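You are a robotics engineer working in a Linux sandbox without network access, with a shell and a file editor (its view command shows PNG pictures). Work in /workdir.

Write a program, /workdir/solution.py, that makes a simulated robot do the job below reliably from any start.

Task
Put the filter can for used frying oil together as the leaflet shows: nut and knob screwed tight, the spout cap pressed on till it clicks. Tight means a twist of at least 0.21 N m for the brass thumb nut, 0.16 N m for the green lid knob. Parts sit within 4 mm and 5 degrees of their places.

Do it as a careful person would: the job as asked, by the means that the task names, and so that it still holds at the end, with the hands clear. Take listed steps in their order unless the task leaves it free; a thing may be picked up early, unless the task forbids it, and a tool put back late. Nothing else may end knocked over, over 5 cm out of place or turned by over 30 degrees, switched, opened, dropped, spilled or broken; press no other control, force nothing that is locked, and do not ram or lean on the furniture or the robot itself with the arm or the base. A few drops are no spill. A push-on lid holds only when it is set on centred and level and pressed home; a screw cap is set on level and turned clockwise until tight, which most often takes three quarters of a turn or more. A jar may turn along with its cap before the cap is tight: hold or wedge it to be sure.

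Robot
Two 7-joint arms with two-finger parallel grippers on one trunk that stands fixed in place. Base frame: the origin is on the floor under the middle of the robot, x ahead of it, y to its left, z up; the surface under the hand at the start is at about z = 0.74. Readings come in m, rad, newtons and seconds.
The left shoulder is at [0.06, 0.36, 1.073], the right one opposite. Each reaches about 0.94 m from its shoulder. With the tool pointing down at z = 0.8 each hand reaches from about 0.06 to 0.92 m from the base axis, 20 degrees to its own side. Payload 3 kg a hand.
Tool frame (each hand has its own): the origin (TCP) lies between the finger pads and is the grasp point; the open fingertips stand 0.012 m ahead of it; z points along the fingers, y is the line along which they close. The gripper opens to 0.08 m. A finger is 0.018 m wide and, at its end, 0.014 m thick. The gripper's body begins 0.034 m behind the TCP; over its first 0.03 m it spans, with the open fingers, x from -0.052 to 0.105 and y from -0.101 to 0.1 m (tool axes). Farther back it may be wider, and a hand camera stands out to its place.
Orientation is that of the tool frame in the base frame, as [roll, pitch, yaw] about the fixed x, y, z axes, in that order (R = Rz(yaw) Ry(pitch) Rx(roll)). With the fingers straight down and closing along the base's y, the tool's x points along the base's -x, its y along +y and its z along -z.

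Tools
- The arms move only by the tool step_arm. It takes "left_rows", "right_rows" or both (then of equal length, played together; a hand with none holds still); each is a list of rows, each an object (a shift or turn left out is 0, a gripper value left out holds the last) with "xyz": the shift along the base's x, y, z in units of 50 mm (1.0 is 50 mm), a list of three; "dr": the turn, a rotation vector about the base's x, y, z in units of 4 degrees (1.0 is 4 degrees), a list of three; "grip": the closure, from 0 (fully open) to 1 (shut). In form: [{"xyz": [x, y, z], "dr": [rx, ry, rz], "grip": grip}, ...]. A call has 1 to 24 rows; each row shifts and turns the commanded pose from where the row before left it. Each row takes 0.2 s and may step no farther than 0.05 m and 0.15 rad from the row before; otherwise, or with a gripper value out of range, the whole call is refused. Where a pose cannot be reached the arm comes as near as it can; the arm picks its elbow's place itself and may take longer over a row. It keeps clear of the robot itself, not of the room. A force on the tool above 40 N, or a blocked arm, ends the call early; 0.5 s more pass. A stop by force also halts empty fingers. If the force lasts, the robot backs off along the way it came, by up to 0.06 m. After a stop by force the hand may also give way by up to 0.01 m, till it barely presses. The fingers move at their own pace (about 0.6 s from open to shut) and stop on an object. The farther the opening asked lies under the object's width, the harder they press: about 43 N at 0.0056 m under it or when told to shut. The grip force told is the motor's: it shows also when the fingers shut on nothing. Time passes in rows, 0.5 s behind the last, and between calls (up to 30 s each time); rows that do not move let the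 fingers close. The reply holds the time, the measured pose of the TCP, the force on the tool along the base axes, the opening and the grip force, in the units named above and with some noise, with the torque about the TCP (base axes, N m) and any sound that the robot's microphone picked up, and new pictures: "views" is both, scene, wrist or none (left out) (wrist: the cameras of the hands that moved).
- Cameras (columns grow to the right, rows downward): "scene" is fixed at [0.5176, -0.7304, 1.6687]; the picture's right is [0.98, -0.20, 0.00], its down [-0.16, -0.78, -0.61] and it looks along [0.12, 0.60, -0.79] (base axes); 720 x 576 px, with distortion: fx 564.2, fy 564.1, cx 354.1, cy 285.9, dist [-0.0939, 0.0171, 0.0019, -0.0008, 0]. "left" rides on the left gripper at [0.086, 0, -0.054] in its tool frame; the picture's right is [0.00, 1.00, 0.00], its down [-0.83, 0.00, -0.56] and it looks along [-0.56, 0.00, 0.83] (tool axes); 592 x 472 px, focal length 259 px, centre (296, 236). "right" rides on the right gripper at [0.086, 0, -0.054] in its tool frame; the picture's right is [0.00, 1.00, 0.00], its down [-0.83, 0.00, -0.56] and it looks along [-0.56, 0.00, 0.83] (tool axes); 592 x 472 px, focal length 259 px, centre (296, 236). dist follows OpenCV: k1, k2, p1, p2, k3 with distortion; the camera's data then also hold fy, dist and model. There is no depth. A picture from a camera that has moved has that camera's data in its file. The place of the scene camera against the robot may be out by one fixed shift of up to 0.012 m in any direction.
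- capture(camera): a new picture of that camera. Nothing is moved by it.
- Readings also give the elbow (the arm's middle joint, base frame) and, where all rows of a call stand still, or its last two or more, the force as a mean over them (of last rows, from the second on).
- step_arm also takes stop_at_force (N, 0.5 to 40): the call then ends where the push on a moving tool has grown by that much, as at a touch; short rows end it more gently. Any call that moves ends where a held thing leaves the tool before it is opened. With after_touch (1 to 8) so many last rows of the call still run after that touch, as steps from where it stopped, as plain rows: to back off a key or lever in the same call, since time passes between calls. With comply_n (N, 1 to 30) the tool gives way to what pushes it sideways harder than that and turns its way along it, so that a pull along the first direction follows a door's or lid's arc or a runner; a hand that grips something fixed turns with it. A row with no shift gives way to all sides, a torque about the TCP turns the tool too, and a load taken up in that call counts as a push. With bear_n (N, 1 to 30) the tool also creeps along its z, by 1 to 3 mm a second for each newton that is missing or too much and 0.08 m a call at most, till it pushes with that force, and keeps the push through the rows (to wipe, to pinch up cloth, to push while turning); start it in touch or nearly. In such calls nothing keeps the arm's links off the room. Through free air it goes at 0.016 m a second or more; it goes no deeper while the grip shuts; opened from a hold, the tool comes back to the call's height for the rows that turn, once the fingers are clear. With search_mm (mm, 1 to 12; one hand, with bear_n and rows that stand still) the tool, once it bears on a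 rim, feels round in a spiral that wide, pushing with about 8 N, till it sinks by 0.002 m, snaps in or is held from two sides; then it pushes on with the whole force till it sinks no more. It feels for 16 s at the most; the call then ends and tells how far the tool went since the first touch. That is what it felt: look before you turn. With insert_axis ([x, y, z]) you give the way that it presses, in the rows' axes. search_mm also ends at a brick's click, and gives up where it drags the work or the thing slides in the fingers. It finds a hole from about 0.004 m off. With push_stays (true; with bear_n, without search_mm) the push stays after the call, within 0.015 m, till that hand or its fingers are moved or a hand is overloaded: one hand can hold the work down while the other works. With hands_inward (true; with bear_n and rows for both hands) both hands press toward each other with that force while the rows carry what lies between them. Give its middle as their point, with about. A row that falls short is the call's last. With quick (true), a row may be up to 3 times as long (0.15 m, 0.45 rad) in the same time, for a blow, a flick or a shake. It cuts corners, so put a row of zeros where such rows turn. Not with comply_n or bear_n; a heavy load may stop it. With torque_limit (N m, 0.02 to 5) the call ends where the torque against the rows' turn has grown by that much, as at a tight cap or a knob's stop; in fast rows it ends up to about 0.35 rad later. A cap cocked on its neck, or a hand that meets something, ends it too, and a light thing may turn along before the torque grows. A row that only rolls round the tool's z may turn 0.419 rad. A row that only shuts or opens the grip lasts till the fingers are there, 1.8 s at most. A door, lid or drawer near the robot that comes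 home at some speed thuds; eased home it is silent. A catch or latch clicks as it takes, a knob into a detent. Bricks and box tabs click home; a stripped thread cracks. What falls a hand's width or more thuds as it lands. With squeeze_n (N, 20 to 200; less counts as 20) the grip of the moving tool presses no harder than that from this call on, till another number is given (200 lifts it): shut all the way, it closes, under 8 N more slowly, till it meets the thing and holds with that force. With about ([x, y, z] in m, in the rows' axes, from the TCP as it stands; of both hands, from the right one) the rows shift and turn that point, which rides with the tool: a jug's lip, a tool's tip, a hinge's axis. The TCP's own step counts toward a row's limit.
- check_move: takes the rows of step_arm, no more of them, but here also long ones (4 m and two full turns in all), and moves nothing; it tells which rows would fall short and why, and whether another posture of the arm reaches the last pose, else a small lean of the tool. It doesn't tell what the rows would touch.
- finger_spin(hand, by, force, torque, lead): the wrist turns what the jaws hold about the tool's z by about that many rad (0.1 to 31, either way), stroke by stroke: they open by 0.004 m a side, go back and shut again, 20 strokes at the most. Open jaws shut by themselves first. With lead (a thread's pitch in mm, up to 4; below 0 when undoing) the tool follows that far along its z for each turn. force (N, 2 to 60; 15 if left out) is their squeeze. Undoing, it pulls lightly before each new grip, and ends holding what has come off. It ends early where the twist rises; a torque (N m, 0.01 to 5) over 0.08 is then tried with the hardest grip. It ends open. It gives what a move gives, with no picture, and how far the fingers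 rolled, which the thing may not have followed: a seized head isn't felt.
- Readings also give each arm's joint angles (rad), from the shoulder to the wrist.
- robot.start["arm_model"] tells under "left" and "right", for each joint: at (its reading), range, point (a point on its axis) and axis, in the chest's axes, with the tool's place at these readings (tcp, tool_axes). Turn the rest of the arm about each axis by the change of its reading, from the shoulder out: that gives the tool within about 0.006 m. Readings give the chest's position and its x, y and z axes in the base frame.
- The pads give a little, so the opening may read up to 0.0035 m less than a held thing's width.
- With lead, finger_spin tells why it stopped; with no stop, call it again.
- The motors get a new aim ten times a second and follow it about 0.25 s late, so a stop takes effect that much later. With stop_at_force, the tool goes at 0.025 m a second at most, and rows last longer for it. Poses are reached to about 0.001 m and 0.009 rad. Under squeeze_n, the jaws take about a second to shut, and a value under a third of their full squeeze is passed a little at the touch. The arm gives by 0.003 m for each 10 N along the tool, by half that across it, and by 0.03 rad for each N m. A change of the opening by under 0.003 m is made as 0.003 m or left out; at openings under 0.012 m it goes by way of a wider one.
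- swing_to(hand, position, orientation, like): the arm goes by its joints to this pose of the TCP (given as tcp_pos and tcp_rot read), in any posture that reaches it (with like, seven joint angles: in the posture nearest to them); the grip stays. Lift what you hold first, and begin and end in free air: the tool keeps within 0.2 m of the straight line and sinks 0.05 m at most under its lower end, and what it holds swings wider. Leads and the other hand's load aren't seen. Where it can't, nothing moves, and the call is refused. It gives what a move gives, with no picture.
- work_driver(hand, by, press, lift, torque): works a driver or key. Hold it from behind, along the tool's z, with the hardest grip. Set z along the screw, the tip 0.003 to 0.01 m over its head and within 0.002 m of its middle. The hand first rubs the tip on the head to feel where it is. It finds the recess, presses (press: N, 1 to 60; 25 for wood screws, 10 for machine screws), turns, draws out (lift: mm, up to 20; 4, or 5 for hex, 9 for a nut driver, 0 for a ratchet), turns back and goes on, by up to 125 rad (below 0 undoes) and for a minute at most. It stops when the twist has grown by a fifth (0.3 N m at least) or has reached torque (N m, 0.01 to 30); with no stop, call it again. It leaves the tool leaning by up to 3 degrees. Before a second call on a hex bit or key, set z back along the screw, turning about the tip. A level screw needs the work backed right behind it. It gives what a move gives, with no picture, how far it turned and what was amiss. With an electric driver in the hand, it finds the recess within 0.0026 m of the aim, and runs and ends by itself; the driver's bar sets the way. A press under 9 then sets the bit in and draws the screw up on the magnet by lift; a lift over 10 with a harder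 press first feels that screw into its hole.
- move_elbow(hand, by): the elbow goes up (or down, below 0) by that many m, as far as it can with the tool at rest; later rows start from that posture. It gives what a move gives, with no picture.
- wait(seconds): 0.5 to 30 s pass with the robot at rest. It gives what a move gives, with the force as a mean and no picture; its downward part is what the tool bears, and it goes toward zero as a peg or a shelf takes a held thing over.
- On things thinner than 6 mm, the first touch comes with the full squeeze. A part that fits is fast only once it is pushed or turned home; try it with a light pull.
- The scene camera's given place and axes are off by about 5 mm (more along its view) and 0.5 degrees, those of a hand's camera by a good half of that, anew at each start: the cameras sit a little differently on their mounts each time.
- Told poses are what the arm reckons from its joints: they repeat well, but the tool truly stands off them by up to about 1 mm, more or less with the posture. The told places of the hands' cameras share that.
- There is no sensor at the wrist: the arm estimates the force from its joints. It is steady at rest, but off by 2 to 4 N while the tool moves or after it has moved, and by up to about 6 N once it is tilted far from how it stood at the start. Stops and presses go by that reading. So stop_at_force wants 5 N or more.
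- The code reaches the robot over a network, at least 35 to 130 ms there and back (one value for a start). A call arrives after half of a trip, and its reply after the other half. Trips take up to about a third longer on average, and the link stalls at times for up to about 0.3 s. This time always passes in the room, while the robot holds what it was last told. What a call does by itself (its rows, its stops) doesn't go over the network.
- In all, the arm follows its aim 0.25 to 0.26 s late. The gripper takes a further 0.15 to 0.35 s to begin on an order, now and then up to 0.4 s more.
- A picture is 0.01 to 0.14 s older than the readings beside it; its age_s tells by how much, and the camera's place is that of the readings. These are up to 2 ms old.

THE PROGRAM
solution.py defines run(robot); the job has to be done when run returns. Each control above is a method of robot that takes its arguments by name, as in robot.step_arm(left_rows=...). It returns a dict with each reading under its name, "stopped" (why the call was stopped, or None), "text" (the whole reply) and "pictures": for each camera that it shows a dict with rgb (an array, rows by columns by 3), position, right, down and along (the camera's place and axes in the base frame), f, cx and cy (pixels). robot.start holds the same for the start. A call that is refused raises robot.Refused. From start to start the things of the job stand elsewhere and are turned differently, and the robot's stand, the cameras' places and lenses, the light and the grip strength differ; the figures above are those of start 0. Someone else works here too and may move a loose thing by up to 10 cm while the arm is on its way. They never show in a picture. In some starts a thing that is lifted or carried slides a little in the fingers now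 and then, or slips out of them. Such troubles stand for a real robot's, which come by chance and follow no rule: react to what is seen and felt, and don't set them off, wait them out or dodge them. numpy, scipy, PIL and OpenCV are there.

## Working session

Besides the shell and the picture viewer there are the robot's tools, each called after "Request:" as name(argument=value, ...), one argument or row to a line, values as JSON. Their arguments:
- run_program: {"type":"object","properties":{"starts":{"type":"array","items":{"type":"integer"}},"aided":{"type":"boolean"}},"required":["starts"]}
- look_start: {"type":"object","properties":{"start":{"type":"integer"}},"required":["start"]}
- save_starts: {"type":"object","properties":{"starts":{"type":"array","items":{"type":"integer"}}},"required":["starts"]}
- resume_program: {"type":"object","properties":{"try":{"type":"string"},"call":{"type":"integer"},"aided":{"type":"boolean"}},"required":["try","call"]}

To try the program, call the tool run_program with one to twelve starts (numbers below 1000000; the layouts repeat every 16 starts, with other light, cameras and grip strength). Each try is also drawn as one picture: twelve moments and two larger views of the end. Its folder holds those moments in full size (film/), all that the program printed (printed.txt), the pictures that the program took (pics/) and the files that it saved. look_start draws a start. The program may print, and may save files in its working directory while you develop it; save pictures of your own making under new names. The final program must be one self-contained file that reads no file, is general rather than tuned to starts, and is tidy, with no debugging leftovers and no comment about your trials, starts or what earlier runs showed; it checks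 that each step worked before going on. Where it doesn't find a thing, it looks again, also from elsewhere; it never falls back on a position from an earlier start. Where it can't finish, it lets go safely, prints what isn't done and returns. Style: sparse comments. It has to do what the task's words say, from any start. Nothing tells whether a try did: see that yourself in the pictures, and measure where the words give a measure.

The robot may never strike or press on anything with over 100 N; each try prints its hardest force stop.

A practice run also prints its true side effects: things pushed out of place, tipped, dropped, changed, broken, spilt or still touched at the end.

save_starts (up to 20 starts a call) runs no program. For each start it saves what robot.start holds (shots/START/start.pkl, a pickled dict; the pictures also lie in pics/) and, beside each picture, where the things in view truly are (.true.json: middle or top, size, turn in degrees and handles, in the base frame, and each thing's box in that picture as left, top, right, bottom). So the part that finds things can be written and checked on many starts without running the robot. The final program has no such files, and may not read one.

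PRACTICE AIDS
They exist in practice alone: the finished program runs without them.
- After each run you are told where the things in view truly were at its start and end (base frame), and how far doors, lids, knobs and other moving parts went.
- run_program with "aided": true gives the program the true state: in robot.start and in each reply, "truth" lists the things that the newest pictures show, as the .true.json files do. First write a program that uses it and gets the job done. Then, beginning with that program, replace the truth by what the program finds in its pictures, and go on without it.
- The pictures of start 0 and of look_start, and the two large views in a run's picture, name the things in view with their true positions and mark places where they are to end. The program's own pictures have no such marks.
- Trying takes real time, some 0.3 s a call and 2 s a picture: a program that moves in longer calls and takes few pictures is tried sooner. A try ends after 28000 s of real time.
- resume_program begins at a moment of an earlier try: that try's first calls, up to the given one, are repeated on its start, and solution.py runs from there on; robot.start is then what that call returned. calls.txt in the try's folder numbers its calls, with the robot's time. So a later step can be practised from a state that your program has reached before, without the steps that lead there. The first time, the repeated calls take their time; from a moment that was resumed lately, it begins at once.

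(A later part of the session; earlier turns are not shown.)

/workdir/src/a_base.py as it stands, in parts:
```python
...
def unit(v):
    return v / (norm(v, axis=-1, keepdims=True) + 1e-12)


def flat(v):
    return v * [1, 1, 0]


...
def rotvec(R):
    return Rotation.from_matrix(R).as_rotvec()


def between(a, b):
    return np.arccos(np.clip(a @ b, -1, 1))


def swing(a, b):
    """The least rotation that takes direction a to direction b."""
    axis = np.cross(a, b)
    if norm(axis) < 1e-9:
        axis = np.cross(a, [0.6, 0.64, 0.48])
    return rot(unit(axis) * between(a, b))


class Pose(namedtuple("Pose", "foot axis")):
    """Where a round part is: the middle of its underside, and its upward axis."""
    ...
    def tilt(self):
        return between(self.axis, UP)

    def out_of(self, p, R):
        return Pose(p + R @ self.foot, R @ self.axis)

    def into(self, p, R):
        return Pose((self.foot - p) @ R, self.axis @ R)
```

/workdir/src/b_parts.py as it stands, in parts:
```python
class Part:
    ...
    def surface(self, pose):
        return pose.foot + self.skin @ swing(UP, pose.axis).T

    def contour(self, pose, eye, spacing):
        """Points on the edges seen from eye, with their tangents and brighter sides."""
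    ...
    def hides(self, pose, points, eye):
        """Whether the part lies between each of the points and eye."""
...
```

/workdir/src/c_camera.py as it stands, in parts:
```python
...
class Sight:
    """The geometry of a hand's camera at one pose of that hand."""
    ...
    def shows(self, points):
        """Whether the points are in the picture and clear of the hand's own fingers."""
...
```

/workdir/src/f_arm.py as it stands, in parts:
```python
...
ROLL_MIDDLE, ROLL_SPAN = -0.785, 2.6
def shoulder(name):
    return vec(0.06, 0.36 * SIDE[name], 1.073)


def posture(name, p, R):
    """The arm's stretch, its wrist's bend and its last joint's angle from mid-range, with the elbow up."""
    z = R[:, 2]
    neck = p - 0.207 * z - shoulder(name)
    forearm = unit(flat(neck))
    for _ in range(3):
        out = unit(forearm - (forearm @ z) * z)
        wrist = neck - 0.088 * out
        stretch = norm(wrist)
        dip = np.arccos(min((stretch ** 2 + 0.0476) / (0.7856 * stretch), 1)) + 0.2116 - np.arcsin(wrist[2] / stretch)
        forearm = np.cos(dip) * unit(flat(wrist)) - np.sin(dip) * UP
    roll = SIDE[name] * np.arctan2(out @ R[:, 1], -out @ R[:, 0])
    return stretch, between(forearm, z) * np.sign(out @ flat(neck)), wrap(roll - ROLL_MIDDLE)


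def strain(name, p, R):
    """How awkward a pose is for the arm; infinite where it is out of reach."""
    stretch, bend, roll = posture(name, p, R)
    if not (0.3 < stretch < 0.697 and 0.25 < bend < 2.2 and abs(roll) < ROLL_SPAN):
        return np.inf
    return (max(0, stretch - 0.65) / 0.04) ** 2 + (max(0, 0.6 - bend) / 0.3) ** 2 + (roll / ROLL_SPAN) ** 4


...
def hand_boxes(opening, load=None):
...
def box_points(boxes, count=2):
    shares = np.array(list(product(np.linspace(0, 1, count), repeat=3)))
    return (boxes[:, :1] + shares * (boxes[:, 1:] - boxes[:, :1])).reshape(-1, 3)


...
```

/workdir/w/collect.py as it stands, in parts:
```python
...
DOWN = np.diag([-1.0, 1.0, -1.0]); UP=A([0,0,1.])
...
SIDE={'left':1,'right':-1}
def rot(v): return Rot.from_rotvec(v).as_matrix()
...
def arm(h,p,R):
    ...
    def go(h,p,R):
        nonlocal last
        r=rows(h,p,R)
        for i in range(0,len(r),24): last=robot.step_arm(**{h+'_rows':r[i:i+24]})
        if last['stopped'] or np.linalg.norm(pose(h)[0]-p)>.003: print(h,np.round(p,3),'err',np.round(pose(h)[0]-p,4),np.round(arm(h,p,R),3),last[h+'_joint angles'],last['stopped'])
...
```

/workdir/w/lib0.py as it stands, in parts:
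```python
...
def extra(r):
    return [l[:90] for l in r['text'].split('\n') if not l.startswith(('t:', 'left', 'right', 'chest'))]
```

View /workdir/w/a.png

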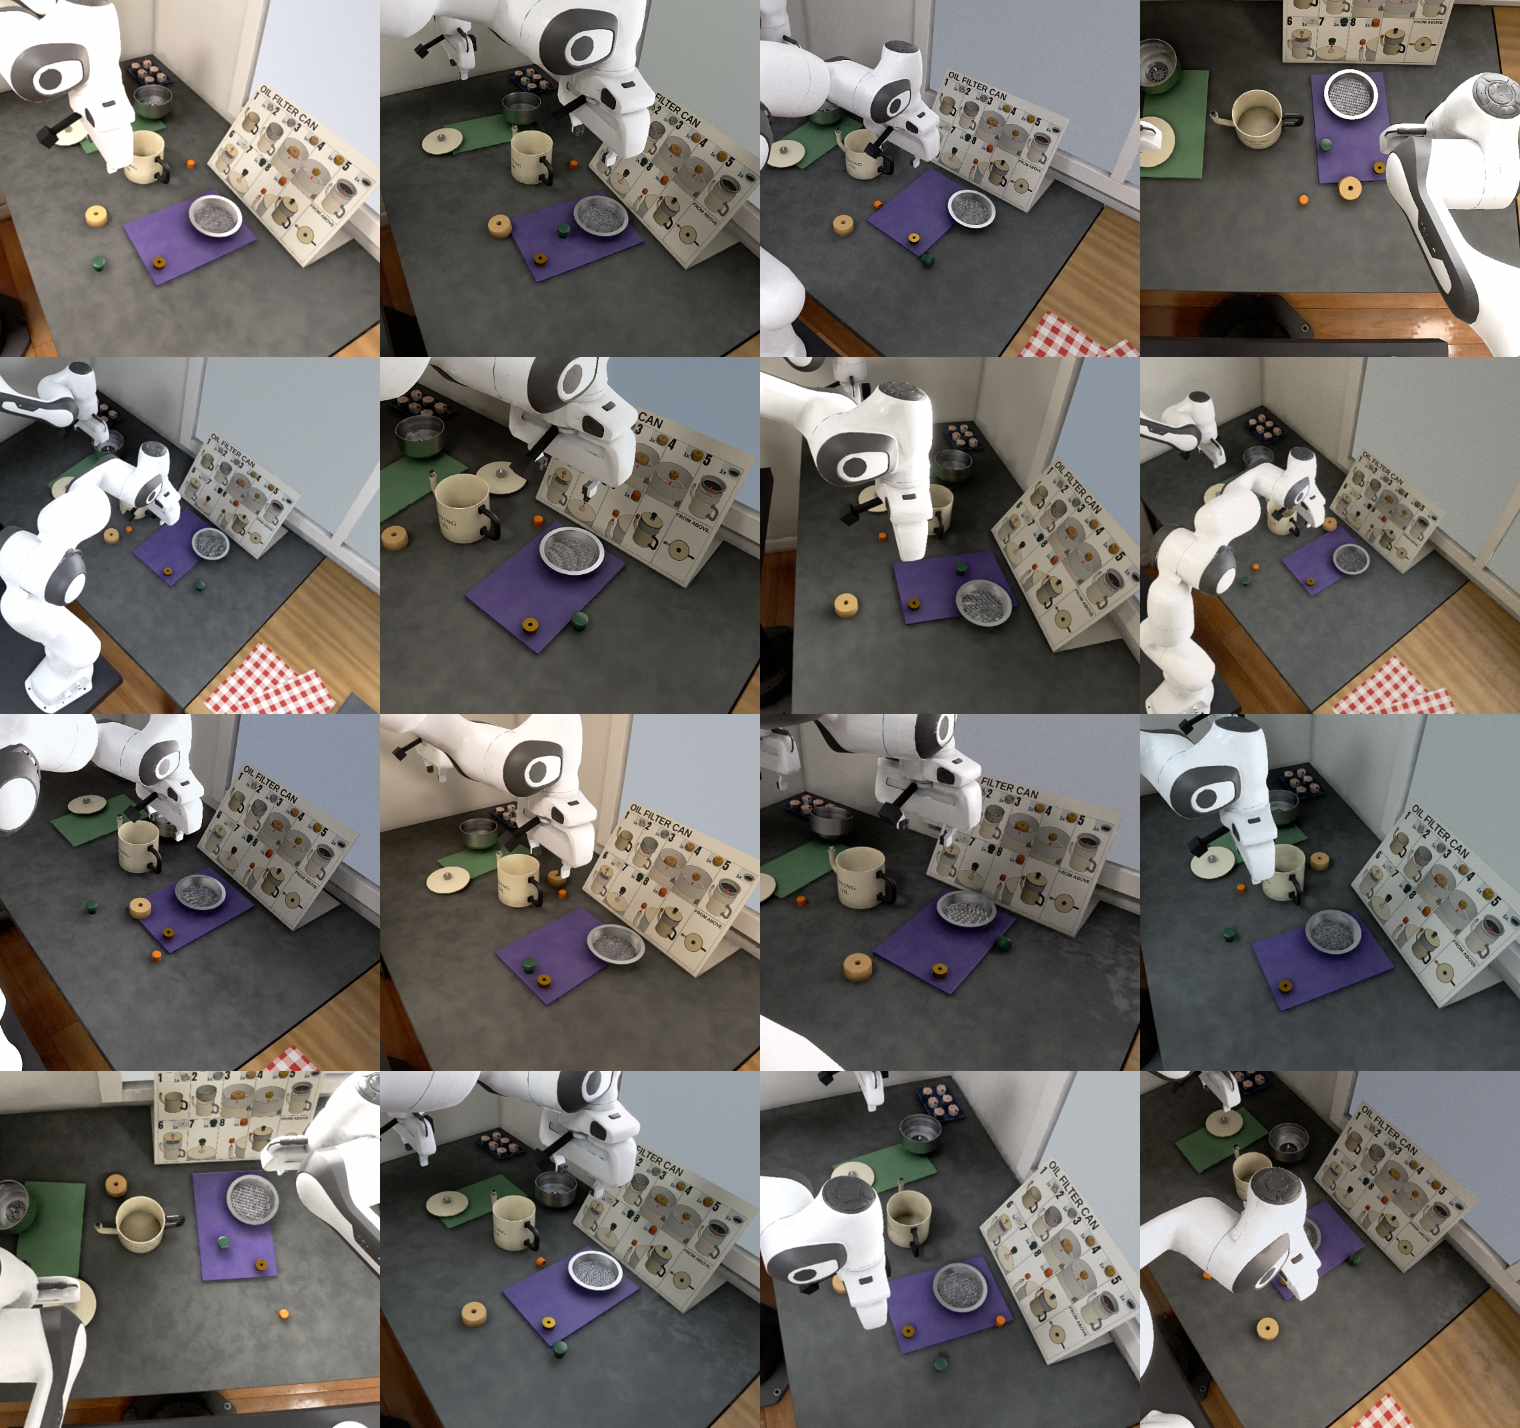

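```bash
cd /workdir && sed -i 's/np.arctan2(out @ R\[:, 1\], -out @ R\[:, 0\])/np.arctan2(-out @ R[:, 1], -out @ R[:, 0])/' src/f_arm.py && cat > src/g_scene.py <<'E'
# The middle lines of the spout and the handle: distance from the can's axis toward the spout, and height.
CAN_TUBES = np.array([(65, 39), (75, 47), (88, 58), (97, 69), (103, 80), (-68, 92), (-80, 92), (-92, 92),
                      (-103, 85), (-106, 72), (-106, 58), (-102, 45), (-88, 32), (-72, 27)]) * MM
LEFT_WALL = 0.57


class Scene:
    """What is known of the things on the table."""

    def __init__(self):
        self.poses, self.fitted = {}, [CAN]
        self.boards, self.leaflet, self.spout = [], None, None

    def ground(self, points):
        z = np.full(len(points), TABLE)
        for a, b, _, d in self.boards:
            shares = np.linalg.solve(np.c_[b - a, d - a], (points[:, :2] - a).T)
            z[((shares > 0) & (shares < 1)).all(0)] = TABLE + BOARD
        return z

    def others(self, part):
        return [(other, pose) for other, pose in self.poses.items() if other is not part]

    def top(self):
        """The uppermost large part of the can as it stands."""
        return [part for part in self.fitted if not part.small][-1]

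    def height(self):
        return TABLE + max(part.seat + part.height for part in self.fitted)

    def seat(self, part):
        """Where a part belongs."""
        middle = flat(self.poses[self.top()].foot)
        return Pose(middle + SPOUT_REACH * self.spout * (part in (CAP, SPOUT)) + (TABLE + part.seat) * UP, UP)

    def put_can(self, middle):
        for part in self.fitted:
            self.poses[part] = Pose(flat(middle) + (TABLE + part.seat) * UP, UP)
        if CAP in self.fitted:
            self.poses[CAP] = self.seat(CAP)

    def beyond_leaflet(self, points):
        if self.leaflet is None:
            return points[..., 0] - 0.95
        foot, away = self.leaflet
        return (points - foot) @ away

    def cloud(self, without=None):
        """Points on everything that a hand has to keep clear of."""
        points = [part.surface(pose) for part, pose in self.others(without)]
        if self.spout is not None:
            tubes = self.seat(CAN).foot + CAN_TUBES[:, :1] * self.spout + CAN_TUBES[:, 1:] * UP
            points += [tubes + 0.009 * d for d in np.vstack([np.eye(3), -np.eye(3)])]
            points.append(SPOUT.surface(self.seat(SPOUT)))
        for corners in self.boards:
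            shares = np.linspace(0, 1, 50)[:, None, None]
            edge = (corners + shares * (np.roll(corners, 1, 0) - corners)).reshape(-1, 2)
            points.append(np.c_[edge, np.full(len(edge), TABLE + BOARD - 2 * MM)])
        if self.leaflet:
            foot, away = self.leaflet
            rise = 0.5 * away + 0.866 * UP
            points.append([foot - 0.008 * away + s * np.cross(UP, away) + t * rise
                           for s in np.arange(-0.25, 0.251, 0.0125) for t in np.arange(0, 0.33, 0.0125)])
        return np.vstack(points)

    def gap(self, cloud, boxes, p, R):
        """The least distance, up to 0.03 m, from the boxes at that pose of the tool to anything."""
        local = (cloud - p) @ R
        local = local[((local > boxes[:, 0].min(0) - 0.03) & (local < boxes[:, 1].max(0) + 0.03)).all(1), None]
        outside = np.maximum(np.maximum(boxes[:, 0] - local, local - boxes[:, 1]), 0)
        corners = p + box_points(boxes) @ R.T
        return min(np.sqrt((outside ** 2).sum(2).min(initial=0.03 ** 2)),
                   (corners[:, 2] - self.ground(corners)).min() + 2 * MM,
                   LEFT_WALL - corners[:, 1].max(), 0.15 - self.beyond_leaflet(corners).max())

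    def free_spots(self, part):
        """Level places between the arms where the part may be put down, the roomiest first."""
        cloud = self.cloud(part)
        tall = cloud[:, 2] > TABLE + 0.05
        spots = []
        for x, y in product(np.arange(0.4, 0.65, 0.02), np.arange(-0.16, 0.22, 0.02)):
            distance = norm(cloud[:, :2] - (x, y), axis=1)
            room = distance.min() - part.radius
            if room > 0.012:
                worth = min(room, 0.05) + 0.5 * min(distance[tall].min(), 0.13) - 0.15 * np.hypot(x - 0.5, y)
                spots.append((worth, vec(x, y, self.ground(vec(x, y, 0)[None])[0])))
        return [spot for _, spot in sorted(spots, key=lambda s: -s[0])]
E
cat > src/h_plan.py <<'E'
# How a part is handled. Lengths in m from the part's axis and underside.
#   reach, tips: where the fingertips go; roll: the hand's outward lean along a sloping wall.
#   width: the opening on the part; wide: the opening to come and go with.
#   lean: the most that the hand may lean, about its closing line, when the part is put in.
#   meet, rest: how far above its seat the part first meets the can, and is let go.
Grip = namedtuple("Grip", "reach tips roll width wide lean meet rest")
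GRIPS = {part: Grip(*vec(*row_) * [MM, MM, DEG, MM, MM, DEG, MM, MM]) for part, row_ in {
    BOWL: (65.3, 59.5, 0, 2, 30, 31, 30, 0),
    CARTRIDGE: (0, 20.5, 0, 56.7, 67, 3, 41, 13.5),
    NUT: (0, 6.5, 0, 29.5, 44, 3, 12, 8),
    SIEVE: (58, 10.3, 13, 4.5, 34, 6, 24, 18),
    LID: (0, 18.5, 0, 25, 42, 26, 8, 0),
    KNOB: (0, 13.5, 0, 30.7, 46, 3, 12, 3),
    CAP: (0, 3, 0, 21, 36, 31, 13, 1)}.items()}
BANDS = {CARTRIDGE: 15 * MM, NUT: 11.5 * MM, KNOB: 21 * MM, CAP: 10 * MM}
HOVER = 0.05
SPINS = np.arange(24) * 15 * DEG
X, Y = np.eye(3)[:2]

Plan = namedtuple("Plan", "cost name hold R")


def stands(pose):
    return pose.tilt() < 25 * DEG


def lean_of(hold):
    return np.arctan2(hold.axis[0], -hold.axis[2])


def holds(part, pose):
    """The poses in the tool's frame in which the part can be taken as it rests, each with a cost."""
    grip = GRIPS[part]
    if stands(pose):
        most = {SIEVE: 0, BOWL: 30, LID: 30}.get(part, 35)
        for lean, side in product(np.arange(-most, most + 1, 5) * DEG, (1, -1) if grip.reach else (1,)):
            point = vec(0, side * grip.reach, grip.tips + (10.5 * np.cos(lean) + 9 * abs(np.sin(lean))) * MM)
            yield 3 * abs(lean), Pose(0 * UP, UP).into(point, rot(-side * grip.roll * X) @ rot(lean * Y) @ DOWN)
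    elif part.small:
        for lean, back in product(np.arange(-180, 180, 7.5) * DEG, vec(0, 3, 5, 7) * MM):
            R = rot(lean * Y) @ DOWN
            if abs(abs(lean) - pose.tilt()) < 52 * DEG:
                point = BANDS[part] * UP - (back + max(0, part.radius - 0.022)) * R[:, 2]
                yield 6 * abs(lean) + (back / 0.006) ** 2, Pose(0 * UP, UP).into(point, R)


def frame(axis, across):
    y = unit(across - (across @ axis) * axis)
    return np.c_[np.cross(y, axis), y, axis]


def tool_poses(hold, pose):
    """Poses of the tool, all round the part's axis, that have the held part at that pose."""
    across = unit(np.cross(UP, pose.axis)) if pose.tilt() > 0.01 else Y
    there, held = frame(pose.axis, across), frame(hold.axis, Y)
    turns = [there @ rot(spin * UP) @ held.T for spin in SPINS]
    return [(pose.foot - R @ hold.foot, R) for R in turns]


def tool_pose(hold, pose, near):
    """The pose of the tool, turned least from near, that has the held part at that pose."""
    R = swing(near @ hold.axis, pose.axis) @ near
    return pose.foot - R @ hold.foot, R


def cheapest(options, extra):
    """The (cost, option) that is cheapest once extra(option), which is never negative, is added."""
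    best = (np.inf, None)
    for cost, option in sorted(options, key=lambda o: o[0]):
        if cost >= best[0]:
            break
        best = min(best, (cost + extra(option), option), key=lambda b: b[0])
    return best


class Planner:
    """Chooses hands and their poses by reach and room."""

    def __init__(self, scene, without, extra=()):
        self.scene, self.cloud = scene, np.vstack([scene.cloud(without), *extra])

    def tightness(self, boxes, poses, least, ample=0.012):
        cost = 0
        for p, R in poses:
            gap = self.scene.gap(self.cloud, boxes, p, R)
            if gap < least:
                return np.inf
            cost = max(cost, 2 * max(0, 1 - gap / ample) ** 2)
        return cost

    def reach(self, name, part, hold, pose, least=2.5 * MM, bias=lambda p, R: 0):
        """The cost and the turn of the tool with which that hand best has the part at that pose."""
        boxes = hand_boxes(GRIPS[part].wide)
        options = [(strain(name, p, R) + strain(name, p - HOVER * R[:, 2], R) + bias(p, R), (p, R))
                   for p, R in tool_poses(hold, pose) if R[2, 2] < -0.6]
        cost, best = cheapest(options, lambda o: self.tightness(
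            boxes, [(o[0] - back * o[1][:, 2], o[1]) for back in (0, 0.015, 0.035)], least))
        return cost, best and best[1]

    def put_in(self, name, part, hold):
        """The cost and the turn of the tool for putting the held part into its place."""
        if abs(lean_of(hold)) > GRIPS[part].lean or part is CAP and SIDE[name] * self.scene.spout[1] < 0:
            return np.inf, None
        pose = Pose(self.scene.seat(part).at(GRIPS[part].rest + 8 * MM * (part is SIEVE)), UP)
        # A part that is screwed on starts with the wrist wound back.
        bias = (lambda p, R: 2 * (1 - SIDE[name] * posture(name, p, R)[2] / ROLL_SPAN)) if part in (NUT, KNOB) else (lambda p, R: 0)
        return self.reach(name, part, hold, pose, 0.1 * MM, bias)

    def put_down(self, name, part, hold, spot):
        """The cost, the part's pose and the tool's turn for leaving the held part at the spot, as upright as may be."""
        lean, boxes = lean_of(hold), hand_boxes(GRIPS[part].wide)
        options = []
        for tip in np.arange(0, abs(lean) + 0.01 if part.small else 0.01, 6 * DEG):
            level = swing(rot(-np.sign(lean) * tip * Y) @ hold.axis, UP)
            level = swing(DOWN @ rot(-np.sign(lean) * tip * Y) @ hold.axis, UP) @ DOWN
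            for R in (rot(spin * UP) @ level for spin in SPINS):
                pose = hold.out_of(0 * UP, R)
                p = spot - flat(part.middle(pose)) - part.surface(pose)[:, 2].min() * UP
                options.append((8 * tip + strain(name, p, R) + strain(name, p + 0.1 * UP, R), (p, R)))
        return cheapest(options, lambda o: self.tightness(boxes, [(o[0] + 3 * MM * UP, o[1])], 3 * MM))

    def direct(self, part, pose):
        """The best way to take the part that lets the same hand put it in."""
        def total(option):
            name, hold = option
            cost = self.put_in(name, part, hold)[0]
            return cost if cost == np.inf else cost + self.reach(name, part, hold, pose)[0]

        cost, best = cheapest([(c, (name, hold)) for c, hold in holds(part, pose) for name in SIDE], total)
        return best and Plan(cost, *best, self.reach(best[0], part, best[1], pose)[1])

    def detour(self, part, pose):
        """The best way to take the part so as to put it down again between the arms."""
        spots = self.scene.free_spots(part)[:1]

        def total(option):
            name, hold = option
            cost = self.reach(name, part, hold, pose)[0]
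            return cost if cost == np.inf else cost + self.put_down(name, part, hold, spots[0])[0]

        cost, best = cheapest([(c, (name, hold)) for c, hold in holds(part, pose) for name in SIDE if spots], total)
        return best and Plan(cost, *best, self.reach(best[0], part, best[1], pose)[1])

    def vantage(self, arm, part, pose, eyes, lowest):
        """A pose of the hand from which the part shows well, from another side than from the eyes."""
        middle, boxes = part.middle(pose), hand_boxes(arm.opening, arm.load)
        outward, corners = unit(flat(middle - shoulder(arm.name))), box_points(boxes)
        others = self.scene.others(part)
        options = []
        for yaw, lean, aim in product(SPINS[::2], vec(0, 15, 30) * DEG, vec(34, 19, 4) * DEG):
            R = rot(lean * np.cross(outward, UP)) @ rot(yaw * UP) @ DOWN
            line = R @ vec(np.sin(aim), 0, -np.cos(aim))
            low = (corners - LENS) @ R[2]
            nearest = max(0.15 + 1.1 * part.radius, (lowest - middle[2] - low.min()) / line[2])
            for distance in (nearest, nearest + 0.06):
                p = middle + distance * line - R @ LENS
                cost = strain(arm.name, p, R) + 8 * distance + lean + 4 * (between(line, UP) - 0.55) ** 2
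                cost += sum(3 * max(0, 1 - between(line, unit(eye - middle)) / 0.9) for eye in eyes)
                cost += 0.15 * norm(rotvec(R @ arm.R.T)) + 2 * (1 - abs(unit(flat(line)) @ pose.axis)) * (not stands(pose))
                options.append((cost, (p, R)))

        def hidden(option):
            tight = self.tightness(boxes, [option], 0.015, 0.03)
            if tight == np.inf:
                return tight
            sight = Sight(arm.camera, *option, arm.opening, arm.load)
            points = part.contour(pose, sight.eye, 0.012)[0]
            points = points[~part.hides(pose, points, sight.eye)]
            seen = sight.shows(points)
            for other, place in others:
                seen &= ~other.hides(place, points, sight.eye)
            return tight + 5 * (1 - seen.mean())

        return cheapest(options, hidden)[1]
E
```

```text
(no output)
```

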